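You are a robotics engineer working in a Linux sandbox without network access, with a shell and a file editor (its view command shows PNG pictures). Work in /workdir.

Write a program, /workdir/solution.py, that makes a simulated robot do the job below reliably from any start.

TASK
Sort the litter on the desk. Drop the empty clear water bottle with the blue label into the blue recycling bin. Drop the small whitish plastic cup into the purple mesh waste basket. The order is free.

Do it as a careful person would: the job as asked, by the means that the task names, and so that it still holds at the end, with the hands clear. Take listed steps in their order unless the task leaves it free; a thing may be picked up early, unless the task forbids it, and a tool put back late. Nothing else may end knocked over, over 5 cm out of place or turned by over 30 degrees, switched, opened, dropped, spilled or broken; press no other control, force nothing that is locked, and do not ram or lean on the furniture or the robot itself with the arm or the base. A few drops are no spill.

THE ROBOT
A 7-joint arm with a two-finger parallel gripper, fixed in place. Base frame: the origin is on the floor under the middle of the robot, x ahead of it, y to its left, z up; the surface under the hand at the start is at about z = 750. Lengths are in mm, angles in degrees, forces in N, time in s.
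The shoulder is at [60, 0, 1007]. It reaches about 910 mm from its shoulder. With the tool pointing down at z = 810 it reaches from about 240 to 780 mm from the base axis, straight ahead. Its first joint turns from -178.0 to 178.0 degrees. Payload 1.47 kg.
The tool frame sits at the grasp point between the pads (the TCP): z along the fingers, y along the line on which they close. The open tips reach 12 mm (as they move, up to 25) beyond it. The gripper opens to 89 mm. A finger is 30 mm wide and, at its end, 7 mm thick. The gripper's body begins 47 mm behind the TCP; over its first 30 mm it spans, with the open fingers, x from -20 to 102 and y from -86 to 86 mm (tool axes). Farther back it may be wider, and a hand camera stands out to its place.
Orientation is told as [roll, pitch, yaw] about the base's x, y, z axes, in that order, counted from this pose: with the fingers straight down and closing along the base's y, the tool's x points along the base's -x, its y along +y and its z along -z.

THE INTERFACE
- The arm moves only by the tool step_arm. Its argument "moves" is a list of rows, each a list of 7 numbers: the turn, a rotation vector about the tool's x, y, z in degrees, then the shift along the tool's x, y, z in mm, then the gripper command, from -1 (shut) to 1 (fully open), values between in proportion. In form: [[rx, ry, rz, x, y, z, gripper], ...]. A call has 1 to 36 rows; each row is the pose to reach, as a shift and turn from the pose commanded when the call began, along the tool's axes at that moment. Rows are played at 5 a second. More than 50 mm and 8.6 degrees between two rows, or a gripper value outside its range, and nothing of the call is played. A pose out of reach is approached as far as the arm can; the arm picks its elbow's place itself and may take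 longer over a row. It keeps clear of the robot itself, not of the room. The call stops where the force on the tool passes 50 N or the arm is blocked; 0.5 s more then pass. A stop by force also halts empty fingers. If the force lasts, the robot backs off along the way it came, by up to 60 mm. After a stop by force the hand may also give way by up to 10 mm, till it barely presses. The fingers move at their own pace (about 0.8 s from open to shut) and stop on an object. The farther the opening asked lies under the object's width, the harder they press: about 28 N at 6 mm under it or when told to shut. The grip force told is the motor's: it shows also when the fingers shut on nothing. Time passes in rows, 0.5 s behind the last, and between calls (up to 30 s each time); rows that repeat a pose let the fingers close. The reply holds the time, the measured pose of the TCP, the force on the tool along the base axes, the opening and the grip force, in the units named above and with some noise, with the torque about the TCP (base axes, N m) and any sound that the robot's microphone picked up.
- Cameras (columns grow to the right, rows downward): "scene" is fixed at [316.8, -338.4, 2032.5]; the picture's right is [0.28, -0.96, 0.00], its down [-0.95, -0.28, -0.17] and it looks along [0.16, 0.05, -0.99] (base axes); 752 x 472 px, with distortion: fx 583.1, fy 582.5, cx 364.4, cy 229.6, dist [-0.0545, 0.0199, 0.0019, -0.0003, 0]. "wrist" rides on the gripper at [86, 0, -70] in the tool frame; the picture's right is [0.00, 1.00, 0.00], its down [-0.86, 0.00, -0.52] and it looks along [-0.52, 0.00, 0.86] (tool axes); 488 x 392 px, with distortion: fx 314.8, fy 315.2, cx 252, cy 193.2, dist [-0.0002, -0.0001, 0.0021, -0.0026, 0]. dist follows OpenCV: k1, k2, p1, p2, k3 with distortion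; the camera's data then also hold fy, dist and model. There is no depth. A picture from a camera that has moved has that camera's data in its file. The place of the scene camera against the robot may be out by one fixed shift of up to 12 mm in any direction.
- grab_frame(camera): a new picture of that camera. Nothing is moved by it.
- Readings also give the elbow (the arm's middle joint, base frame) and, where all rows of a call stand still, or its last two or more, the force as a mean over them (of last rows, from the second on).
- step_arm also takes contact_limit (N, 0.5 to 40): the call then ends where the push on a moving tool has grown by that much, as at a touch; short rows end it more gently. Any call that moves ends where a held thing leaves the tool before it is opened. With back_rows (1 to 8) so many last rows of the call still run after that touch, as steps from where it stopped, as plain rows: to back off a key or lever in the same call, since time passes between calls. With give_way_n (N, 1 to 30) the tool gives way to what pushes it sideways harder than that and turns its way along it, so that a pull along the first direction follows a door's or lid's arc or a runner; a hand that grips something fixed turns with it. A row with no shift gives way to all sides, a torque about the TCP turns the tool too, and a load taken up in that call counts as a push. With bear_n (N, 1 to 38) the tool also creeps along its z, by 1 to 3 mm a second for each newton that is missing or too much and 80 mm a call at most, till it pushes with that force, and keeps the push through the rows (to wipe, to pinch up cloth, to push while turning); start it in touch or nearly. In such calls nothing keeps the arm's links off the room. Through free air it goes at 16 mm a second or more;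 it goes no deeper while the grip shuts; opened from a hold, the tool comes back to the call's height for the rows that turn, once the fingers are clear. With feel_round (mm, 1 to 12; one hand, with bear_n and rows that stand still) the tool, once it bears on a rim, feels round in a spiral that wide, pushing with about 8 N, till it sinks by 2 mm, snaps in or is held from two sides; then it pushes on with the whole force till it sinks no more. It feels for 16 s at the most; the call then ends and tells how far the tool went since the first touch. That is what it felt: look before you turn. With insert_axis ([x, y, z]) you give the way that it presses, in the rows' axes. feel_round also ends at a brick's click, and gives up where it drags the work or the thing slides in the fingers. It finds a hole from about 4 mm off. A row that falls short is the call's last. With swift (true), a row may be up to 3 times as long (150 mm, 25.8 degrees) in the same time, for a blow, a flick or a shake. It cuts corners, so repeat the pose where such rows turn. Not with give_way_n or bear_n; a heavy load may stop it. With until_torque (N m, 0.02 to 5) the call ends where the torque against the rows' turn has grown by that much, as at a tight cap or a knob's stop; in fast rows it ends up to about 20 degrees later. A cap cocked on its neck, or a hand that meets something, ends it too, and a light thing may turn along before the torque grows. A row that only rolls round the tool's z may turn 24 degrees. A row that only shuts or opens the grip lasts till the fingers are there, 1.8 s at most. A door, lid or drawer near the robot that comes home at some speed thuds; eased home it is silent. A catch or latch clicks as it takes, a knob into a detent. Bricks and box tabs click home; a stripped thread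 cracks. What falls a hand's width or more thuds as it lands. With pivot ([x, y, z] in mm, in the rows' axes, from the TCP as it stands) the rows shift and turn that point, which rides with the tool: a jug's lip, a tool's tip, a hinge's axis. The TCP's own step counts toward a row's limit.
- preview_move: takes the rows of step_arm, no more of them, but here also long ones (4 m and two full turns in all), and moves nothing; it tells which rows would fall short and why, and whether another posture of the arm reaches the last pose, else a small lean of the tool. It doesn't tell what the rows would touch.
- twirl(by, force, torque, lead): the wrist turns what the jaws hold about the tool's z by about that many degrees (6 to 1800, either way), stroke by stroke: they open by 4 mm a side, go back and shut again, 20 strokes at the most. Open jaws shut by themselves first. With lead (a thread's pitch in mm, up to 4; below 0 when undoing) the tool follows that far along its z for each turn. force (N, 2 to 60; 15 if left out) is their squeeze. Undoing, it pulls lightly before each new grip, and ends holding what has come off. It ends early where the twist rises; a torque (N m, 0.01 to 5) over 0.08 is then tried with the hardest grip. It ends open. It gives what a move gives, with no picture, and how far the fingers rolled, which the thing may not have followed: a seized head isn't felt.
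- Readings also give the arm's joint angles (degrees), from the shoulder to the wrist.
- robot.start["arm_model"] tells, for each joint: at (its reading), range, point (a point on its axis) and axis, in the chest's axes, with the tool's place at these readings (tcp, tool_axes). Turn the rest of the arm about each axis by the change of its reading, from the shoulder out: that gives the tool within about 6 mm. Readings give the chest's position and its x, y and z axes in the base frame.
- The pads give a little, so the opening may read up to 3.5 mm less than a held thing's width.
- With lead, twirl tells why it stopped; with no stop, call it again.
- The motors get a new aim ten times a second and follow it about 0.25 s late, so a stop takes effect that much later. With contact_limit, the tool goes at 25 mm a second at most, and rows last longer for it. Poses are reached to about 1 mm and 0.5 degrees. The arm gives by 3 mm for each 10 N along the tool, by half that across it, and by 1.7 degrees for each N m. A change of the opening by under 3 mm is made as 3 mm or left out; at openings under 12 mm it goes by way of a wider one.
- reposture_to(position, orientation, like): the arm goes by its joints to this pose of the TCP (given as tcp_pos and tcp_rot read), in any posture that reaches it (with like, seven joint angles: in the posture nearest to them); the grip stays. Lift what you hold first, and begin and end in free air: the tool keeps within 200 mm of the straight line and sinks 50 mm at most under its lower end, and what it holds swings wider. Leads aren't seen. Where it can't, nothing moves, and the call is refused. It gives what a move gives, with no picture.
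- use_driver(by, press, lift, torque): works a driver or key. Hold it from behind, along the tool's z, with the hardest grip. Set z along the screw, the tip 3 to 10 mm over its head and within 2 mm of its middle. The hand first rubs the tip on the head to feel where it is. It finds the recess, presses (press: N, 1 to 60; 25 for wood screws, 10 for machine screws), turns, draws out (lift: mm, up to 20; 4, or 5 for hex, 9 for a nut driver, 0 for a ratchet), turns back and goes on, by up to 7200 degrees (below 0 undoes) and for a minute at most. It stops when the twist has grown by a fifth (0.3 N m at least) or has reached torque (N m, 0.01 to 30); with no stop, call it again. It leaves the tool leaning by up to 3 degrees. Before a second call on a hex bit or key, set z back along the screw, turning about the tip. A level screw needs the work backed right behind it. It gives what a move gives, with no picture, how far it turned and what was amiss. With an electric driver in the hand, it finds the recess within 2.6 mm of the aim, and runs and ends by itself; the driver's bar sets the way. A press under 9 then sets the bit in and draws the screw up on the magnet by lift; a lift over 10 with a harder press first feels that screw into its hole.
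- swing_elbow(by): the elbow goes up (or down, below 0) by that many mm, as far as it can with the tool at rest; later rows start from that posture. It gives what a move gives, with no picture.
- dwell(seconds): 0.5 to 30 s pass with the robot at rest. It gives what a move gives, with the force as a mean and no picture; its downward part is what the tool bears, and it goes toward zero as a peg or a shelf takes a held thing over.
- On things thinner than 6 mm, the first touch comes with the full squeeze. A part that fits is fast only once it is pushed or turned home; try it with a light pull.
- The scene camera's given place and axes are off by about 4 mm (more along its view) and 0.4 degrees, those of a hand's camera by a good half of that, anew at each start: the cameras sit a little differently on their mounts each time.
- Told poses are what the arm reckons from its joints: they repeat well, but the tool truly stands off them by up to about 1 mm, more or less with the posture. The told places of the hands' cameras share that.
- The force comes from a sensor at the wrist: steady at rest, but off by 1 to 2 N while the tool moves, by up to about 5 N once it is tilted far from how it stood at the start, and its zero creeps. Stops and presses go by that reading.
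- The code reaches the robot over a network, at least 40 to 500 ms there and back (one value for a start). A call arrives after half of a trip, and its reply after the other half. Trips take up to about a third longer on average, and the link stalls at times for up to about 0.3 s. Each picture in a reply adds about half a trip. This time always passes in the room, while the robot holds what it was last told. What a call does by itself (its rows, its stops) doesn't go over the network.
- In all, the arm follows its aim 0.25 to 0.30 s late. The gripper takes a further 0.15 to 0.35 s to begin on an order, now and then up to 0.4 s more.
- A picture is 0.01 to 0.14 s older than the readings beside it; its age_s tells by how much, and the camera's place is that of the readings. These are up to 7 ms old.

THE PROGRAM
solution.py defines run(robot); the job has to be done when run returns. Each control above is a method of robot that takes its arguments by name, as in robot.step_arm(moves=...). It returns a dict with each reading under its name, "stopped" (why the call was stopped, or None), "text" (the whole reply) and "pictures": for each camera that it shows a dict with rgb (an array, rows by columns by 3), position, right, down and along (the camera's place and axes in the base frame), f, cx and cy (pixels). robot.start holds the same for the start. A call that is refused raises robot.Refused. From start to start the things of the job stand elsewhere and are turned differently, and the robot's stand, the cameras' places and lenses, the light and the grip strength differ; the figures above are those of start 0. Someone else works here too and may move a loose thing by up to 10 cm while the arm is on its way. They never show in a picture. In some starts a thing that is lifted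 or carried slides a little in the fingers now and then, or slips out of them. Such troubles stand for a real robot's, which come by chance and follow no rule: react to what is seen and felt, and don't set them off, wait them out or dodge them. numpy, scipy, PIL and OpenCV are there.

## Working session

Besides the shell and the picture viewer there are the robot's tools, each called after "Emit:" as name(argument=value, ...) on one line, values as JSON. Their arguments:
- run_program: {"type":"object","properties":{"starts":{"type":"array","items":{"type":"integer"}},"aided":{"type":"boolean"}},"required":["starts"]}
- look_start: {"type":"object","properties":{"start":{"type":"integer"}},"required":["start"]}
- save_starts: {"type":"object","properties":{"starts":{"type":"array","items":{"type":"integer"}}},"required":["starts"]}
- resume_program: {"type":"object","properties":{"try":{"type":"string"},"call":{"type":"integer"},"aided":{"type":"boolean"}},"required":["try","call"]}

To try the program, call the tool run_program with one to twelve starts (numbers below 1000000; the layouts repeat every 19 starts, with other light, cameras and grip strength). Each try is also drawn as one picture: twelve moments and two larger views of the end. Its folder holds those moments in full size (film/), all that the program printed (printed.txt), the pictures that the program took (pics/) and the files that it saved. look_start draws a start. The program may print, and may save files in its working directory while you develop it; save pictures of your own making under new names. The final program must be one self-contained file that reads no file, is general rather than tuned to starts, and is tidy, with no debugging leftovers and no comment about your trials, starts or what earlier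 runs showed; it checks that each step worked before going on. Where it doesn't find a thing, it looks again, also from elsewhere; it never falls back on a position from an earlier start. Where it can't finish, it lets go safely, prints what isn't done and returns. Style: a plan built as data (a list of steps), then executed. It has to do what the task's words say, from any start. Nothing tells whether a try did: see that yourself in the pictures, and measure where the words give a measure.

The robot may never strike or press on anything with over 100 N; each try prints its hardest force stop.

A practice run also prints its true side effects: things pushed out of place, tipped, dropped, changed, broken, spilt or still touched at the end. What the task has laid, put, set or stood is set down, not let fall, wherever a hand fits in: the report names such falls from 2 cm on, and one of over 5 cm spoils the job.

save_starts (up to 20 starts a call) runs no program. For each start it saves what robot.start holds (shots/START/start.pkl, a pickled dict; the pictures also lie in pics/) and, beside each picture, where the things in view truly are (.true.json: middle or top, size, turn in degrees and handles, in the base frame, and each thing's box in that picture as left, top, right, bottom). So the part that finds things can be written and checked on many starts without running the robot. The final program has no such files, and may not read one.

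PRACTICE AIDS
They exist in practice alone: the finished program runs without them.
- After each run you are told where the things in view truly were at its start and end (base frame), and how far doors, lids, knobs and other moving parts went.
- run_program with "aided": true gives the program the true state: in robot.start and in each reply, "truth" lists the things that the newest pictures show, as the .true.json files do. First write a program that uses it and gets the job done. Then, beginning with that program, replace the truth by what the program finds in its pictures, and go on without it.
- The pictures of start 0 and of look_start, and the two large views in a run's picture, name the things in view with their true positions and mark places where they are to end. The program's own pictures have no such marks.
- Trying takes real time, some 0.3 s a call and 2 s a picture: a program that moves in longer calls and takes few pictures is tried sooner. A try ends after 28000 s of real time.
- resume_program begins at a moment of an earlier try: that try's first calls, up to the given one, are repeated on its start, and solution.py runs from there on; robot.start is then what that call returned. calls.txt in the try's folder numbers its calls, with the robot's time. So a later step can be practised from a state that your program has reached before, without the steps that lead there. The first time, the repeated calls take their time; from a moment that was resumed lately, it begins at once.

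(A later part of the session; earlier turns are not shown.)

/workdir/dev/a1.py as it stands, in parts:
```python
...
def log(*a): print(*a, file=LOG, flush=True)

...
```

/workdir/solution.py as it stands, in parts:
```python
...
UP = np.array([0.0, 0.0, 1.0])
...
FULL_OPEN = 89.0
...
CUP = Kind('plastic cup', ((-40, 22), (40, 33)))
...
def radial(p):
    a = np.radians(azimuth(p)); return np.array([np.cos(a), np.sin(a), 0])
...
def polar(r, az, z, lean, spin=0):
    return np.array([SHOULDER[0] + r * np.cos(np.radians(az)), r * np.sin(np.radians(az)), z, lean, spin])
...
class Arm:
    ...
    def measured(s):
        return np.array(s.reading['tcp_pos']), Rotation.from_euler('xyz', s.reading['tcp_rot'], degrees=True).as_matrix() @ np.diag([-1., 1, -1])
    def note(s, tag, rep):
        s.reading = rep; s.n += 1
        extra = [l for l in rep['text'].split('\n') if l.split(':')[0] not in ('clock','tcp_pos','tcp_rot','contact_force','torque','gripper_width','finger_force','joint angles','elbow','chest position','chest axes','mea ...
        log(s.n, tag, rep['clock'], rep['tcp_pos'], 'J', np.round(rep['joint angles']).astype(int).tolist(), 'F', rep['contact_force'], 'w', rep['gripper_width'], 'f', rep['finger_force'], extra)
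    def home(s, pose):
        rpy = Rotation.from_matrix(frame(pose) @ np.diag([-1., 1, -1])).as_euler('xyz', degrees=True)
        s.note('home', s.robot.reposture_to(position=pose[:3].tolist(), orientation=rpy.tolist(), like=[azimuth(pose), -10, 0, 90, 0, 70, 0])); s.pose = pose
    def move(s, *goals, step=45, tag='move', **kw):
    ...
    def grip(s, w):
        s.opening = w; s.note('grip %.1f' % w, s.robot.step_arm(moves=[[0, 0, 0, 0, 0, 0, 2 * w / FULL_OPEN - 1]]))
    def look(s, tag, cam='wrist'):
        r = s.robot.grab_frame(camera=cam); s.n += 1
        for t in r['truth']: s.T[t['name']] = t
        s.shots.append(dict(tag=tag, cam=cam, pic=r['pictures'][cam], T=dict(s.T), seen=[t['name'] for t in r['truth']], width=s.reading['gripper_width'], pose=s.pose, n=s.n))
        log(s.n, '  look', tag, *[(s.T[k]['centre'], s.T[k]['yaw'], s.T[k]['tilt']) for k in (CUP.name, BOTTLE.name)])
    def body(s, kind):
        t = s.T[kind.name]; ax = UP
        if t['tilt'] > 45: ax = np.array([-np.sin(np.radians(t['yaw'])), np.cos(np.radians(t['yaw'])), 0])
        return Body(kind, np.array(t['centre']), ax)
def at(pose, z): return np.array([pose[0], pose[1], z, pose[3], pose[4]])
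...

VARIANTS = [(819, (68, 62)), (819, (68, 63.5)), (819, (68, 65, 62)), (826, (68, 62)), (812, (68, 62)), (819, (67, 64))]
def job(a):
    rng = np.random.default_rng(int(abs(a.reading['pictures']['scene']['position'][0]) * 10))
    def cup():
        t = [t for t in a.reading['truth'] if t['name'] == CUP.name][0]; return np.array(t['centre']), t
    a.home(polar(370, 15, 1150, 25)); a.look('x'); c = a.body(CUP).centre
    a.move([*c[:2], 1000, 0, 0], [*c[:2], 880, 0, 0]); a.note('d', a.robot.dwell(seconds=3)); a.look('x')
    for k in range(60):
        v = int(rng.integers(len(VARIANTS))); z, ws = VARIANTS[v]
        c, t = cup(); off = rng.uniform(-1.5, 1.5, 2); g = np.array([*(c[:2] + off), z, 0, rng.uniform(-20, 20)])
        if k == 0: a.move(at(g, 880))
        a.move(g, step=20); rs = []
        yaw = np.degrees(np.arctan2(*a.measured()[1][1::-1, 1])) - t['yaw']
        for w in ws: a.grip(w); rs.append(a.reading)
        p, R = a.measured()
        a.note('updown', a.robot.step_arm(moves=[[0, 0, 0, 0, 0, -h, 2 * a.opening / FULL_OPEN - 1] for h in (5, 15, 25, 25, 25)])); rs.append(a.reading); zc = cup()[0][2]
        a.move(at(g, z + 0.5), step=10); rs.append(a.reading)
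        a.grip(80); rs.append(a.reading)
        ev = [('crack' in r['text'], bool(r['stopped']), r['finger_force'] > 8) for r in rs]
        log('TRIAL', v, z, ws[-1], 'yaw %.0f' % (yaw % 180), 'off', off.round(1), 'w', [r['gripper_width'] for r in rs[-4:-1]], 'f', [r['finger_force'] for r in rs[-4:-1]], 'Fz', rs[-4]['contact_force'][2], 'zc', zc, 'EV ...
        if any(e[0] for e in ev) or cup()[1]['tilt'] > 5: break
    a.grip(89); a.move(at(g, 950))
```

Emit:
run_program(starts=[1,3,18,20,22,37,39,41], aided=true)

```text
start 1: the program ran to its end; ended at 45 s after 27 calls; force stops 0; side effects: cup broken; picture: runs/007_start1/film.png
truly, at the start (base frame, mm): empty water bottle middle [660.0, 219.0, 781.0], turned 89.0 degrees; recycling bin middle [491.0, -268.0, 885.0], turned -162.0 degrees; plastic cup middle [430.0, 249.0, 790.0], turned -149.0 degrees; waste basket middle [607.0, -559.0, 872.0], turned -176.0 degrees
truly, at the end (base frame, mm): empty water bottle middle [660.0, 219.0, 781.0], turned 89.0 degrees; recycling bin middle [491.0, -268.0, 885.0], turned -162.0 degrees; plastic cup middle [456.0, 161.0, 790.0], turned -146.0 degrees; waste basket middle [607.0, -559.0, 872.0], turned -176.0 degrees; bottle cap middle [553.0, 219.0, 780.0], turned 89.0 degrees; spare black cable plug middle [840.0, 45.0, 754.0], turned 91.0 degrees; small power strip switch middle [870.0, 177.0, 779.0], turned to 12.0 degrees (shut -12.0, open 12.0)
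truly, parts that move: small power strip switch turns from -12 (shut) to 12 (open) degrees: 12 at the start, 12 to 12 on the way, 12 at the end

start 3: the program ran to its end; ended at 564 s after 378 calls; force stops 0; side effects: none; picture: runs/007_start3/film.png
truly, at the start (base frame, mm): empty water bottle middle [610.0, 269.0, 781.0], turned 89.0 degrees; recycling bin middle [497.0, -164.0, 885.0], turned 78.0 degrees; plastic cup middle [397.0, 249.0, 790.0], turned 104.0 degrees; waste basket middle [527.0, -464.0, 872.0], turned -69.0 degrees
truly, at the end (base frame, mm): empty water bottle middle [610.0, 269.0, 781.0], turned 89.0 degrees; recycling bin middle [497.0, -164.0, 885.0], turned 78.0 degrees; plastic cup middle [367.0, 278.0, 790.0], turned 98.0 degrees; waste basket middle [527.0, -464.0, 872.0], turned -69.0 degrees; bottle cap middle [503.0, 269.0, 780.0], turned 89.0 degrees
truly, parts that move: small power strip switch turns from -12 (shut) to 12 (open) degrees: 12 at the start, 12 to 12 on the way, 12 at the end

start 18: the program ran to its end; ended at 56 s after 39 calls; force stops 0; side effects: cup broken; picture: runs/007_start18/film.png
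truly, at the start (base frame, mm): empty water bottle middle [610.0, 169.0, 781.0], turned 89.0 degrees; recycling bin middle [491.0, -256.0, 885.0], turned -171.0 degrees; plastic cup middle [388.0, 159.0, 790.0], turned 45.0 degrees; waste basket middle [524.0, -519.0, 872.0], turned 0.0 degrees
truly, at the end (base frame, mm): empty water bottle middle [610.0, 169.0, 781.0], turned 89.0 degrees; recycling bin middle [491.0, -256.0, 885.0], turned -171.0 degrees; plastic cup middle [392.0, 155.0, 790.0], turned 45.0 degrees; waste basket middle [524.0, -519.0, 872.0], turned 0.0 degrees; bottle cap middle [503.0, 169.0, 780.0], turned 89.0 degrees; plastic wrapper middle [732.0, 375.0, 761.0], its own corners [[712.0, 519.0, 778.0], [741.0, 232.0, 777.0], [752.0, 231.0, 778.0], [723.0, 518.0, 777.0]], 52% lying open
truly, parts that move: small power strip switch turns from -12 (shut) to 12 (open) degrees: 12 at the start, 12 to 12 on the way, 12 at the end

start 20: the program ran to its end; ended at 129 s after 95 calls; force stops 0; side effects: cup broken; picture: runs/007_start20/film.png
truly, at the start (base frame, mm): empty water bottle middle [660.0, 219.0, 781.0], turned 89.0 degrees; recycling bin middle [491.0, -268.0, 885.0], turned -162.0 degrees; plastic cup middle [430.0, 249.0, 790.0], turned -149.0 degrees; waste basket middle [607.0, -559.0, 872.0], turned -176.0 degrees
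truly, at the end (base frame, mm): empty water bottle middle [660.0, 219.0, 781.0], turned 89.0 degrees; recycling bin middle [491.0, -268.0, 885.0], turned -162.0 degrees; plastic cup middle [426.0, 241.0, 790.0], turned -148.0 degrees; waste basket middle [607.0, -559.0, 872.0], turned -176.0 degrees; bottle cap middle [553.0, 219.0, 780.0], turned 89.0 degrees; plastic wrapper middle [782.0, 425.0, 761.0], its own corners [[762.0, 569.0, 778.0], [791.0, 282.0, 777.0], [802.0, 281.0, 778.0], [773.0, 568.0, 777.0]], 52% lying open

start 22: the program crashed; ended at 0 s after 1 calls; force stops 0; side effects: none; picture: runs/007_start22/film.png
truly, at the start (base frame, mm): empty water bottle middle [610.0, 269.0, 781.0], turned 89.0 degrees; recycling bin middle [497.0, -164.0, 885.0], turned 78.0 degrees; plastic cup middle [397.0, 249.0, 790.0], turned 104.0 degrees; waste basket middle [527.0, -464.0, 872.0], turned -69.0 degrees
truly, at the end (base frame, mm): empty water bottle middle [610.0, 269.0, 781.0], turned 89.0 degrees; recycling bin middle [497.0, -164.0, 885.0], turned 78.0 degrees; plastic cup middle [397.0, 249.0, 790.0], turned 104.0 degrees; waste basket middle [527.0, -464.0, 872.0], turned -69.0 degrees
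Traceback (most recent call last):
  File "solution.py", line 109, in run
    try: job(a)
         ~~~^^^
  File "solution.py", line 117, in job
    a.home(polar(370, 15, 1150, 25)); a.look('x'); c = a.body(CUP).centre
    ~~~~~~^^^^^^^^^^^^^^^^^^^^^^^^^^
  File "solution.py", line 75, in home
    s.note('home', s.robot.reposture_to(position=pose[:3].tolist(), orientation=rpy.tolist(), like=[azimuth(pose), -10, 0, 90, 0, 70, 0])); s.pose = pose
                   ~~~~~~~~~~~~~~~~~~~~^^^^^^^^^^^^^^^^^^^^^^^^^^^^^^^^^^^^^^^^^^^^^^^^^^^^^^^^^^^^^^^^^^^^^^^^^^^^^^^^^^^^^^^^^^^^^^^^^^
Refused: it found no way there; nothing moved

start 37: the program crashed; ended at 0 s after 1 calls; force stops 0; side effects: none; picture: runs/007_start37/film.png
truly, at the start (base frame, mm): empty water bottle middle [610.0, 169.0, 781.0], turned 89.0 degrees; recycling bin middle [491.0, -256.0, 885.0], turned -171.0 degrees; plastic cup middle [388.0, 159.0, 790.0], turned 45.0 degrees; waste basket middle [524.0, -519.0, 872.0], turned 0.0 degrees
truly, at the end (base frame, mm): empty water bottle middle [610.0, 169.0, 781.0], turned 89.0 degrees; recycling bin middle [491.0, -256.0, 885.0], turned -171.0 degrees; plastic cup middle [388.0, 159.0, 790.0], turned 45.0 degrees; waste basket middle [524.0, -519.0, 872.0], turned 0.0 degrees
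Traceback (most recent call last):
  File "solution.py", line 109, in run
    try: job(a)
         ~~~^^^
  File "solution.py", line 117, in job
    a.home(polar(370, 15, 1150, 25)); a.look('x'); c = a.body(CUP).centre
    ~~~~~~^^^^^^^^^^^^^^^^^^^^^^^^^^
  File "solution.py", line 75, in home
    s.note('home', s.robot.reposture_to(position=pose[:3].tolist(), orientation=rpy.tolist(), like=[azimuth(pose), -10, 0, 90, 0, 70, 0])); s.pose = pose
                   ~~~~~~~~~~~~~~~~~~~~^^^^^^^^^^^^^^^^^^^^^^^^^^^^^^^^^^^^^^^^^^^^^^^^^^^^^^^^^^^^^^^^^^^^^^^^^^^^^^^^^^^^^^^^^^^^^^^^^^
Refused: it found no way there; nothing moved

start 39: the program ran to its end; ended at 149 s after 105 calls; force stops 0; side effects: cup broken; picture: runs/007_start39/film.png
truly, at the start (base frame, mm): empty water bottle middle [660.0, 219.0, 781.0], turned 89.0 degrees; recycling bin middle [491.0, -268.0, 885.0], turned -162.0 degrees; plastic cup middle [430.0, 249.0, 790.0], turned -149.0 degrees; waste basket middle [607.0, -559.0, 872.0], turned -176.0 degrees
truly, at the end (base frame, mm): empty water bottle middle [660.0, 219.0, 781.0], turned 89.0 degrees; recycling bin middle [491.0, -268.0, 885.0], turned -162.0 degrees; plastic cup middle [429.0, 237.0, 790.0], turned -152.0 degrees; waste basket middle [607.0, -559.0, 872.0], turned -176.0 degrees; bottle cap middle [553.0, 219.0, 780.0], turned 89.0 degrees; plastic wrapper middle [782.0, 425.0, 761.0], its own corners [[762.0, 569.0, 778.0], [791.0, 282.0, 777.0], [802.0, 281.0, 778.0], [773.0, 568.0, 777.0]], 52% lying open
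truly, parts that move: small power strip switch turns from -12 (shut) to 12 (open) degrees: 12 at the start, 12 to 12 on the way, 12 at the end

start 41: the program ran to its end; ended at 528 s after 382 calls; force stops 0; side effects: none; picture: runs/007_start41/film.png
truly, at the start (base frame, mm): empty water bottle middle [610.0, 269.0, 781.0], turned 89.0 degrees; recycling bin middle [497.0, -164.0, 885.0], turned 78.0 degrees; plastic cup middle [397.0, 249.0, 790.0], turned 104.0 degrees; waste basket middle [527.0, -464.0, 872.0], turned -69.0 degrees
truly, at the end (base frame, mm): empty water bottle middle [610.0, 269.0, 781.0], turned 89.0 degrees; recycling bin middle [497.0, -164.0, 885.0], turned 78.0 degrees; plastic cup middle [408.0, 247.0, 790.0], turned 105.0 degrees; waste basket middle [527.0, -464.0, 872.0], turned -69.0 degrees; bottle cap middle [503.0, 269.0, 780.0], turned 89.0 degrees; plastic wrapper middle [732.0, 475.0, 761.0], its own corners [[712.0, 619.0, 778.0], [741.0, 332.0, 777.0], [752.0, 331.0, 778.0], [723.0, 618.0, 777.0]], 52% lying open; small power strip switch middle [820.0, 227.0, 779.0], turned to 12.0 degrees (shut -12.0, open 12.0)
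truly, parts that move: small power strip switch turns from -12 (shut) to 12 (open) degrees: 12 at the start, 12 to 12 on the way, 12 at the end
```

```bash
cd /workdir; for d in runs/007_*; do echo == $d $(grep -c TRIAL $d/log.txt); grep EVENT $d/log.txt | cut -c1-200; done; cat runs/007*/log.txt | grep TRIAL | awk '{print $2}' | sort | uniq -c; grep TRIAL runs/007_start1/log.txt | head -8
```

```text
== runs/007_start1 3
TRIAL 2 819 62 yaw 66 off [ 0.2 -1. ] w [61.9, 61.9, 61.9] f [0.1, 0.0, 0.1] Fz 0.2 zc 790.0 EVENT [[2, 0], [2, 1]]
== runs/007_start18 5
TRIAL 5 819 64 yaw 64 off [-0.7  1.4] w [59.3, 65.3, 65.3] f [12.6, 0.2, 0.1] Fz 3.1 zc 790.0 EVENT [[1, 2], [2, 1]]
TRIAL 2 819 62 yaw 71 off [-1.1  0.6] w [62.4, 62.4, 62.4] f [1.5, 2.0, 1.3] Fz 1.1 zc 815.0 EVENT [[4, 1]]
TRIAL 3 826 62 yaw 90 off [ 1.4 -1.1] w [57.7, 61.9, 61.9] f [14.9, 0.0, 0.0] Fz 2.5 zc 790.0 EVENT [[1, 0], [1, 2], [2, 1]]
== runs/007_start20 14
TRIAL 2 819 62 yaw 75 off [ 0.5 -1.2] w [63.3, 62.7, 62.7] f [2.5, 2.7, 2.2] Fz 1.1 zc 815.0 EVENT [[2, 1]]
TRIAL 1 819 63.5 yaw 100 off [-0.4 -1.2] w [61.5, 63.9, 63.9] f [0.1, 2.2, 2.0] Fz 0.3 zc 793.0 EVENT [[2, 1]]
TRIAL 0 819 62 yaw 91 off [-1.2 -0.5] w [62.1, 62.1, 62.1] f [0.1, 0.2, 0.0] Fz -0.2 zc 790.0 EVENT [[1, 0], [1, 1]]
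== runs/007_start22 0
== runs/007_start3 60
TRIAL 4 812 62 yaw 37 off [-0.2 -1.1] w [60.8, 64.4, 62.0] f [19.2, 0.0, 1.4] Fz 2.2 zc 790.0 EVENT [[1, 2], [2, 1]]
TRIAL 1 819 63.5 yaw 47 off [ 1.1 -0.9] w [61.2, 63.6, 63.6] f [19.0, 0.1, 0.1] Fz 2.2 zc 790.0 EVENT [[1, 2], [2, 1]]
TRIAL 2 819 62 yaw 27 off [-0.4 -0.5] w [63.6, 62.4, 62.4] f [0.0, 0.1, 0.1] Fz -0.4 zc 790.0 EVENT [[3, 1]]
== runs/007_start37 0
== runs/007_start39 16
TRIAL 5 819 64 yaw 87 off [-1.5  0.6] w [64.3, 64.3, 64.3] f [1.5, 1.9, 1.7] Fz 1.4 zc 815.0 EVENT [[3, 1]]
TRIAL 2 819 62 yaw 113 off [0.1 1. ] w [62.4, 62.4, 62.4] f [1.7, 1.1, 2.1] Fz 0.2 zc 815.0 EVENT [[1, 2]]
TRIAL 4 812 62 yaw 85 off [0.7 0.4] w [61.9, 71.5, 62.4] f [8.3, 0.1, 0.1] Fz 1.2 zc 790.0 EVENT [[1, 2], [2, 0], [2, 1]]
== runs/007_start41 60
TRIAL 2 819 62 yaw 7 off [0.8 1. ] w [63.6, 63.6, 63.6] f [1.9, 2.0, 2.3] Fz 0.4 zc 816.0 EVENT [[1, 2]]
TRIAL 0 819 62 yaw 13 off [-0.4 -0.9] w [62.8, 62.8, 62.8] f [1.9, 1.5, 1.7] Fz 1.4 zc 813.0 EVENT [[3, 1]]
TRIAL 1 819 63.5 yaw 32 off [0.3 0.6] w [64.0, 64.0, 64.0] f [15.7, 1.3, 1.4] Fz 1.1 zc 815.0 EVENT [[1, 1], [1, 2]]
     24 0
     26 1
     30 2
     25 3
     28 4
     25 5
TRIAL 3 826 62 yaw 71 off [ 0.2 -1.1] w [64.0, 64.0, 64.0] f [4.2, 3.9, 4.1] Fz 2.3 zc 814.0  []
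TRIAL 5 819 64 yaw 73 off [1.2 1. ] w [64.7, 64.7, 64.7] f [2.4, 2.3, 2.6] Fz 1.8 zc 815.0  []
TRIAL 2 819 62 yaw 66 off [ 0.2 -1. ] w [61.9, 61.9, 61.9] f [0.1, 0.0, 0.1] Fz 0.2 zc 790.0 EVENT [[2, 0], [2, 1]]
```

```bash
cd /workdir; for s in 18 20 39; do echo == $s; grep TRIAL runs/007_start$s/log.txt | cut -c7-150 | sed 's/off \[[^]]*\] //'; done; python3 - <<'E'
import re,glob,numpy as np
for f in ('3','41'):
    print('==',f)
    print(' '.join('%s/y%s/%s%s'%(l.split()[1],l.split()[5],re.search(r' w \[([\d.]+)',l)[1],'!' if 'EVENT' in l else '') for l in open(f'runs/007_start{f}/log.txt') if 'TRIAL' in l))
E
```

```text
== 18
4 812 62 yaw 83 w [63.7, 63.7, 63.7] f [3.3, 3.4, 3.6] Fz 2.0 zc 815.0  []
5 819 64 yaw 64 w [59.3, 65.3, 65.3] f [12.6, 0.2, 0.1] Fz 3.1 zc 790.0 EVENT [[1, 2], [2, 1]]
5 819 64 yaw 78 w [64.7, 64.5, 64.5] f [0.4, 1.2, 0.3] Fz -0.1 zc 815.0  []
2 819 62 yaw 71 w [62.4, 62.4, 62.4] f [1.5, 2.0, 1.3] Fz 1.1 zc 815.0 EVENT [[4, 1]]
3 826 62 yaw 90 w [57.7, 61.9, 61.9] f [14.9, 0.0, 0.0] Fz 2.5 zc 790.0 EVENT [[1, 0], [1, 2], [2, 1]]
== 20
1 819 63.5 yaw 88 w [63.9, 63.9, 63.9] f [2.8, 2.6, 3.0] Fz 0.8 zc 815.0  []
4 812 62 yaw 80 w [63.9, 63.9, 63.9] f [4.8, 4.2, 4.3] Fz 2.1 zc 814.0  []
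4 812 62 yaw 96 w [63.6, 63.6, 63.6] f [4.1, 4.2, 4.5] Fz 1.6 zc 814.0  []
1 819 63.5 yaw 109 w [64.8, 64.8, 64.8] f [3.5, 3.4, 2.8] Fz 1.6 zc 815.0  []
4 812 62 yaw 94 w [63.6, 63.3, 63.3] f [5.1, 4.3, 4.2] Fz 2.7 zc 814.0  []
2 819 62 yaw 75 w [63.3, 62.7, 62.7] f [2.5, 2.7, 2.2] Fz 1.1 zc 815.0 EVENT [[2, 1]]
2 819 62 yaw 95 w [62.7, 62.7, 62.7] f [2.7, 2.4, 2.6] Fz 0.8 zc 815.0  []
1 819 63.5 yaw 100 w [61.5, 63.9, 63.9] f [0.1, 2.2, 2.0] Fz 0.3 zc 793.0 EVENT [[2, 1]]
0 819 62 yaw 107 w [63.3, 63.3, 63.3] f [3.1, 2.4, 2.2] Fz 0.9 zc 814.0  []
3 826 62 yaw 77 w [63.3, 63.3, 63.3] f [2.2, 2.8, 2.4] Fz 1.0 zc 815.0  []
2 819 62 yaw 100 w [62.7, 62.7, 62.7] f [3.6, 3.2, 3.4] Fz 1.4 zc 814.0  []
0 819 62 yaw 112 w [62.7, 62.7, 62.4] f [3.0, 3.2, 2.6] Fz 0.8 zc 814.0  []
0 819 62 yaw 102 w [62.7, 62.7, 62.7] f [4.0, 3.1, 3.7] Fz 0.8 zc 814.0  []
0 819 62 yaw 91 w [62.1, 62.1, 62.1] f [0.1, 0.2, 0.0] Fz -0.2 zc 790.0 EVENT [[1, 0], [1, 1]]
== 39
0 819 62 yaw 90 w [63.1, 63.1, 63.1] f [2.5, 2.0, 2.7] Fz 1.6 zc 815.0  []
3 826 62 yaw 76 w [64.1, 64.1, 64.1] f [4.2, 4.0, 4.3] Fz 1.8 zc 814.0  []
5 819 64 yaw 94 w [64.3, 64.3, 64.3] f [2.3, 1.7, 1.6] Fz 1.5 zc 815.0  []
0 819 62 yaw 85 w [63.6, 63.1, 63.1] f [4.5, 3.0, 4.2] Fz 2.5 zc 814.0  []
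3 826 62 yaw 79 w [64.1, 64.1, 64.1] f [5.0, 4.4, 4.0] Fz 2.3 zc 815.0  []
5 819 64 yaw 87 w [64.3, 64.3, 64.3] f [1.5, 1.9, 1.7] Fz 1.4 zc 815.0 EVENT [[3, 1]]
3 826 62 yaw 99 w [64.1, 64.1, 64.1] f [4.6, 4.1, 4.0] Fz 2.1 zc 814.0  []
1 819 63.5 yaw 109 w [64.3, 64.3, 64.3] f [3.8, 2.3, 3.0] Fz 1.3 zc 815.0  []
4 812 62 yaw 81 w [64.1, 64.1, 64.1] f [4.2, 3.6, 3.7] Fz 1.9 zc 815.0  []
0 819 62 yaw 91 w [62.9, 62.9, 62.9] f [2.7, 3.0, 3.3] Fz 0.9 zc 815.0  []
1 819 63.5 yaw 89 w [63.6, 63.6, 63.6] f [2.4, 2.5, 2.2] Fz 2.9 zc 815.0  []
3 826 62 yaw 78 w [63.6, 63.6, 63.6] f [5.6, 5.6, 5.4] Fz 2.8 zc 814.0  []
4 812 62 yaw 85 w [63.6, 63.6, 63.6] f [3.9, 3.1, 3.6] Fz 2.0 zc 814.0  []
2 819 62 yaw 113 w [62.4, 62.4, 62.4] f [1.7, 1.1, 2.1] Fz 0.2 zc 815.0 EVENT [[1, 2]]
5 819 64 yaw 94 w [64.1, 64.1, 64.1] f [0.1, 0.0, 0.2] Fz 0.1 zc 790.0  []
4 812 62 yaw 85 w [61.9, 71.5, 62.4] f [8.3, 0.1, 0.1] Fz 1.2 zc 790.0 EVENT [[1, 2], [2, 0], [2, 1]]
== 3
4/y27/64.0 2/y20/63.6 4/y40/63.6 0/y17/64.0 1/y25/64.8 0/y39/63.1 5/y31/64.8 4/y37/60.8! 2/y30/62.9 0/y7/62.9 0/y19/62.9 5/y34/64.4 5/y31/64.8 1/y47/61.2! 0/y32/62.0 4/y28/62.4 3/y45/62.9 1/y14/63.6 5/y21/63.6 1/y29/63.6 1/y17/63.6 1/y14/63.6 2/y46/62.0 2/y52/62.4 1/y50/63.1 2/y27/63.6! 0/y36/62.4 3/y25/62.4 5/y35/64.4 5/y38/64.4 4/y21/62.4 1/y28/63.1 4/y50/62.4 3/y53/62.4 5/y24/63.6 4/y32/62.4 4/y53/62.4 2/y21/61.6 3/y20/62.0 4/y31/62.0 5/y25/64.0 5/y54/64.0 1/y48/62.9 5/y35/64.0 2/y20/62.0 5/y26/64.0 5/y35/64.0 2/y21/62.0 3/y17/62.0 3/y20/62.0 5/y51/64.0 1/y36/63.1 3/y50/62.4 4/y40/62.4 0/y14/62.4 2/y26/62.4 4/y16/62.4 5/y27/64.4 0/y51/62.4 2/y27/62.4
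== 41
1/y41/64.3 2/y38/63.6 4/y13/63.6 3/y13/63.6 1/y20/64.8 5/y15/64.3 1/y11/64.3 4/y34/64.0 4/y38/63.2 2/y37/63.6 0/y30/64.3 1/y8/64.8 2/y14/63.6 1/y27/65.2 0/y16/63.6 4/y179/64.3 2/y37/64.0 3/y9/64.3 5/y38/64.3 4/y13/63.6 5/y10/64.0 2/y4/64.3 2/y18/64.3 3/y29/64.3 3/y17/64.0 3/y28/64.8 2/y39/63.6 3/y25/64.8 0/y32/64.0 0/y0/64.3 4/y41/63.6 1/y26/64.8 1/y24/65.2 0/y9/63.6 2/y35/64.0 5/y15/64.8 4/y26/64.3 3/y4/64.3 4/y30/64.0 3/y13/63.2 0/y38/63.6 1/y9/64.3 1/y21/64.8 0/y42/64.0 2/y25/64.8 2/y30/64.0 2/y12/63.6 0/y15/63.6 2/y7/63.6! 4/y32/63.6 3/y10/63.2 0/y13/62.8! 5/y38/64.0 3/y179/63.6 3/y7/63.6 1/y180/64.0 2/y37/62.8 2/y7/63.2 1/y32/64.0! 4/y30/63.6
```

```bash
cd /workdir; python3 - <<'E'
s=open('solution.py').read()
s=s[:s.index("VARIANTS =")]+'''
def job(a):
    rng = np.random.default_rng(int(abs(a.reading['pictures']['scene']['position'][0]) * 10))
    def cup():
        t = [t for t in a.reading['truth'] if t['name'] == CUP.name][0]; return np.array(t['centre']), t
    for az in (-45, -20, 40):
        try: a.home(polar(420, az, 1300, 35)); break
        except a.robot.Refused as e: log('refused', az, e)
    a.move(polar(370, 15, 1150, 25)); a.look('x'); c = a.body(CUP).centre
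    a.move([*c[:2], 1000, 0, 0], [*c[:2], 880, 0, 0]); a.note('d', a.robot.dwell(seconds=3)); a.look('x')
    width = 65.3; G = lambda w: 2 * w / FULL_OPEN - 1; home = cup()[0]
    for k in range(90):
        v = int(rng.integers(5)); z, rise, lean = [(820, 0, 0), (815, 1.5, 0), (810, 3.5, 0), (833, 0, 0), (820, 0, 22)][v]
        c, t = cup(); off = rng.uniform(-1.5, 1.5, 2); g = np.array([*(c[:2] + off), z, lean, rng.uniform(-30, 30) * (lean == 0)])
        g[:3] += radial(g) * np.tan(np.radians(lean)) * (830 - z)
        if k == 0: a.move(at(g, 880))
        a.move(g, step=20); rs = []; w = width - 3
        a.grip(width + 4); a.opening = w
        p, R = a.measured()
        a.note('close', a.robot.step_arm(moves=[[0, 0, 0, *(R.T @ UP * rise * i), G(w)] for i in range(1, 7)])); rs.append(a.reading)
        p, R = a.measured()
        a.note('up', a.robot.step_arm(moves=[[0, 0, 0, *(R.T @ UP * h), G(w)] for h in (5, 15, 15)])); rs.append(a.reading); zc = cup()[0][2]
        q = g.copy(); q[2] = a.measured()[0][2] - (zc - 790) + 3; q[:2] += np.clip(home[:2] - c[:2], -1, 1)
        a.pose = at(g, a.measured()[0][2]); a.move(q, step=20); rs.append(a.reading)
        a.grip(80); rs.append(a.reading)
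        ev = [('crack' in r['text'], bool(r['stopped']), r['finger_force'] > 7.5) for r in rs]
        r = rs[1]; est = r['gripper_width'] + r['finger_force'] / 3.3 if zc > 797 else width - 3
        log('TRIAL', v, 'width %.1f est %.1f' % (width, est), 'off', off.round(1), 'w', [r['gripper_width'] for r in rs[:3]], 'f', [r['finger_force'] for r in rs[:3]], 'Fz', rs[0]['contact_force'][2], 'zc', zc, 'EVENT' if np.any(ev) else '', np.argwhere(ev).tolist())
        width = min(65.3, 0.5 * width + 0.5 * est)
        if width < 57 or cup()[1]['tilt'] > 5: break
    a.grip(89); a.move(at(g, 950))
'''
open('solution.py','w').write(s); open('dev/exp2.py','w').write(s)
E
```

```text
(no output)
```

Emit:
run_program(starts=[3,22,41,60,6,25], aided=true)

```text
start 3: the program ran to its end; ended at 899 s after 549 calls; force stops 0; side effects: cup broken; picture: runs/008_start3/film.png
truly, at the start (base frame, mm): empty water bottle middle [610.0, 269.0, 781.0], turned 89.0 degrees; recycling bin middle [497.0, -164.0, 885.0], turned 78.0 degrees; plastic cup middle [397.0, 249.0, 790.0], turned 104.0 degrees; waste basket middle [527.0, -464.0, 872.0], turned -69.0 degrees
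truly, at the end (base frame, mm): empty water bottle middle [610.0, 269.0, 781.0], turned 89.0 degrees; recycling bin middle [497.0, -164.0, 885.0], turned 78.0 degrees; plastic cup middle [399.0, 248.0, 790.0], turned 113.0 degrees; waste basket middle [527.0, -464.0, 872.0], turned -69.0 degrees; bottle cap middle [503.0, 269.0, 780.0], turned 89.0 degrees; plastic wrapper middle [732.0, 475.0, 761.0], its own corners [[712.0, 619.0, 778.0], [741.0, 332.0, 777.0], [753.0, 331.0, 778.0], [723.0, 618.0, 777.0]], 52% lying open
truly, parts that move: small power strip switch turns from -12 (shut) to 12 (open) degrees: 12 at the start, 12 to 12 on the way, 12 at the end

start 22: the program ran to its end; ended at 812 s after 549 calls; force stops 0; side effects: none; picture: runs/008_start22/film.png
truly, at the start (base frame, mm): empty water bottle middle [610.0, 269.0, 781.0], turned 89.0 degrees; recycling bin middle [497.0, -164.0, 885.0], turned 78.0 degrees; plastic cup middle [397.0, 249.0, 790.0], turned 104.0 degrees; waste basket middle [527.0, -464.0, 872.0], turned -69.0 degrees
truly, at the end (base frame, mm): empty water bottle middle [610.0, 269.0, 781.0], turned 89.0 degrees; recycling bin middle [497.0, -164.0, 885.0], turned 78.0 degrees; plastic cup middle [394.0, 257.0, 790.0], turned 62.0 degrees; waste basket middle [527.0, -464.0, 872.0], turned -69.0 degrees; bottle cap middle [503.0, 269.0, 780.0], turned 89.0 degrees; plastic wrapper middle [732.0, 475.0, 761.0], its own corners [[712.0, 619.0, 778.0], [741.0, 332.0, 777.0], [753.0, 331.0, 778.0], [723.0, 618.0, 777.0]], 52% lying open
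truly, parts that move: small power strip switch turns from -12 (shut) to 12 (open) degrees: 12 at the start, 12 to 12 on the way, 12 at the end

start 41: the program ran to its end; ended at 826 s after 549 calls; force stops 0; side effects: none; picture: runs/008_start41/film.png
truly, at the start (base frame, mm): empty water bottle middle [610.0, 269.0, 781.0], turned 89.0 degrees; recycling bin middle [497.0, -164.0, 885.0], turned 78.0 degrees; plastic cup middle [397.0, 249.0, 790.0], turned 104.0 degrees; waste basket middle [527.0, -464.0, 872.0], turned -69.0 degrees
truly, at the end (base frame, mm): empty water bottle middle [610.0, 269.0, 781.0], turned 89.0 degrees; recycling bin middle [497.0, -164.0, 885.0], turned 78.0 degrees; plastic cup middle [396.0, 253.0, 790.0], turned 117.0 degrees; waste basket middle [527.0, -464.0, 872.0], turned -69.0 degrees; bottle cap middle [503.0, 269.0, 780.0], turned 89.0 degrees; plastic wrapper middle [732.0, 475.0, 761.0], its own corners [[712.0, 619.0, 778.0], [741.0, 332.0, 777.0], [752.0, 331.0, 778.0], [723.0, 618.0, 777.0]], 52% lying open
truly, parts that move: small power strip switch turns from -12 (shut) to 12 (open) degrees: 12 at the start, 12 to 12 on the way, 12 at the end

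start 60: the program ran to its end; ended at 754 s after 549 calls; force stops 0; side effects: none; picture: runs/008_start60/film.png
truly, at the start (base frame, mm): empty water bottle middle [610.0, 269.0, 781.0], turned 89.0 degrees; recycling bin middle [497.0, -164.0, 885.0], turned 78.0 degrees; plastic cup middle [397.0, 249.0, 790.0], turned 104.0 degrees; waste basket middle [527.0, -464.0, 872.0], turned -69.0 degrees
truly, at the end (base frame, mm): empty water bottle middle [610.0, 269.0, 781.0], turned 89.0 degrees; recycling bin middle [497.0, -164.0, 885.0], turned 78.0 degrees; plastic cup middle [417.0, 323.0, 790.0], turned 93.0 degrees; waste basket middle [527.0, -464.0, 872.0], turned -69.0 degrees; bottle cap middle [503.0, 269.0, 780.0], turned 89.0 degrees; plastic wrapper middle [732.0, 475.0, 761.0], its own corners [[712.0, 619.0, 778.0], [741.0, 332.0, 777.0], [753.0, 331.0, 778.0], [723.0, 618.0, 777.0]], 52% lying open; tangled dark cable middle [819.0, 278.0, 765.0]; small power strip switch middle [820.0, 227.0, 779.0], turned to 12.0 degrees (shut -12.0, open 12.0); small strip's lead middle [825.0, 304.0, 758.0]
truly, parts that move: small power strip switch turns from -12 (shut) to 12 (open) degrees: 12 at the start, 12 to 12 on the way, 12 at the end

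start 6: the program ran to its end; ended at 376 s after 267 calls; force stops 0; side effects: cup broken; picture: runs/008_start6/film.png
truly, at the start (base frame, mm): empty water bottle middle [610.0, 269.0, 781.0], turned 89.0 degrees; recycling bin middle [466.0, -32.0, 885.0], turned -141.0 degrees; plastic cup middle [383.0, 273.0, 790.0], turned 42.0 degrees; waste basket middle [526.0, -423.0, 872.0], turned -62.0 degrees
truly, at the end (base frame, mm): empty water bottle middle [610.0, 269.0, 781.0], turned 89.0 degrees; recycling bin middle [466.0, -32.0, 885.0], turned -141.0 degrees; plastic cup middle [384.0, 276.0, 790.0], turned 33.0 degrees; waste basket middle [526.0, -423.0, 872.0], turned -62.0 degrees; bottle cap middle [503.0, 269.0, 780.0], turned 89.0 degrees; plastic wrapper middle [732.0, 475.0, 761.0], its own corners [[712.0, 619.0, 778.0], [741.0, 332.0, 777.0], [753.0, 331.0, 778.0], [723.0, 618.0, 777.0]], 52% lying open
truly, parts that move: small power strip switch turns from -12 (shut) to 12 (open) degrees: 12 at the start, 12 to 12 on the way, 12 at the end

start 25: the program ran to its end; ended at 127 s after 87 calls; force stops 0; side effects: cup broken; picture: runs/008_start25/film.png
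truly, at the start (base frame, mm): empty water bottle middle [610.0, 269.0, 781.0], turned 89.0 degrees; recycling bin middle [466.0, -32.0, 885.0], turned -141.0 degrees; plastic cup middle [383.0, 273.0, 790.0], turned 42.0 degrees; waste basket middle [526.0, -423.0, 872.0], turned -62.0 degrees
truly, at the end (base frame, mm): empty water bottle middle [610.0, 269.0, 781.0], turned 89.0 degrees; recycling bin middle [466.0, -32.0, 885.0], turned -141.0 degrees; plastic cup middle [384.0, 268.0, 790.0], turned 44.0 degrees; waste basket middle [526.0, -423.0, 872.0], turned -62.0 degrees; bottle cap middle [503.0, 269.0, 780.0], turned 89.0 degrees; plastic wrapper middle [732.0, 475.0, 761.0], its own corners [[712.0, 619.0, 778.0], [741.0, 332.0, 777.0], [753.0, 331.0, 778.0], [723.0, 618.0, 777.0]], 52% lying open
truly, parts that move: small power strip switch turns from -12 (shut) to 12 (open) degrees: 12 at the start, 12 to 12 on the way, 12 at the end
```

```bash
cd /workdir; for d in runs/008_*; do echo == $d $(grep -c TRIAL $d/log.txt) $(grep refused $d/log.txt); grep TRIAL $d/log.txt | grep -nE "EVENT|zc 79[0-6]" | sed 's/TRIAL//;s/off \[[^]]*\] //' | cut -c1-160; done; cat runs/008*/log.txt | grep TRIAL | awk '{print $2}' | sort | uniq -c
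```

```text
== runs/008_start22 90
== runs/008_start25 13
6: 2 width 65.3 est 62.3 w [58.0, 64.8, 61.9] f [3.2, 0.0, 0.1] Fz 0.1 zc 790.0 EVENT [[0, 0], [1, 1]]
7: 4 width 63.8 est 62.3 w [61.6, 61.6, 61.6] f [2.2, 2.2, 1.8] Fz 0.5 zc 805.0 EVENT [[0, 1]]
8: 1 width 63.0 est 60.4 w [65.5, 60.4, 60.4] f [1.2, 0.1, 0.1] Fz 0.1 zc 801.0 EVENT [[0, 1]]
12: 0 width 59.6 est 57.0 w [57.2, 56.8, 56.8] f [0.4, 0.5, 0.2] Fz 0.3 zc 805.0 EVENT [[0, 1]]
13: 0 width 58.3 est 55.5 w [57.6, 55.3, 55.3] f [0.0, 0.5, 0.3] Fz 0.2 zc 801.0 EVENT [[0, 1]]
== runs/008_start3 90
20: 0 width 64.4 est 67.6 w [63.1, 65.2, 63.1] f [5.6, 7.8, 5.0] Fz 2.3 zc 804.0 EVENT [[1, 2]]
42: 4 width 64.5 est 62.4 w [62.0, 62.0, 62.0] f [1.1, 1.4, 2.0] Fz 0.1 zc 805.0 EVENT [[0, 1]]
43: 1 width 63.5 est 60.5 w [60.1, 60.8, 60.8] f [0.1, 1.2, 1.3] Fz -0.2 zc 795.0 EVENT [[0, 0], [1, 1]]
== runs/008_start41 90
40: 3 width 64.9 est 67.6 w [64.8, 65.2, 64.8] f [5.8, 8.0, 5.5] Fz 3.0 zc 805.0 EVENT [[1, 2]]
63: 3 width 64.9 est 68.7 w [64.3, 65.6, 64.3] f [6.4, 10.2, 6.2] Fz 2.8 zc 805.0 EVENT [[1, 2]]
== runs/008_start6 43
4: 2 width 64.7 est 62.8 w [71.1, 62.4, 62.4] f [0.0, 1.2, 2.1] Fz 0.1 zc 805.0 EVENT [[0, 1]]
5: 0 width 63.7 est 61.5 w [61.2, 61.2, 61.2] f [1.4, 1.1, 0.4] Fz 0.6 zc 805.0 EVENT [[0, 0], [0, 1]]
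7: 2 width 61.7 est 60.3 w [64.5, 59.7, 59.7] f [2.2, 1.9, 2.5] Fz 0.1 zc 804.0 EVENT [[0, 1]]
18: 3 width 61.6 est 58.6 w [64.5, 60.9, 59.1] f [0.1, 1.5, 1.4] Fz -0.1 zc 790.0 EVENT [[1, 1]]
33: 3 width 58.8 est 58.1 w [57.9, 57.3, 57.3] f [4.6, 2.7, 3.1] Fz 0.2 zc 805.0 EVENT [[0, 1]]
35: 4 width 59.1 est 56.8 w [65.7, 56.4, 56.4] f [0.1, 1.4, 0.9] Fz 0.3 zc 805.0 EVENT [[0, 1]]
== runs/008_start60 90
     79 0
     83 1
     81 2
     98 3
     75 4
```

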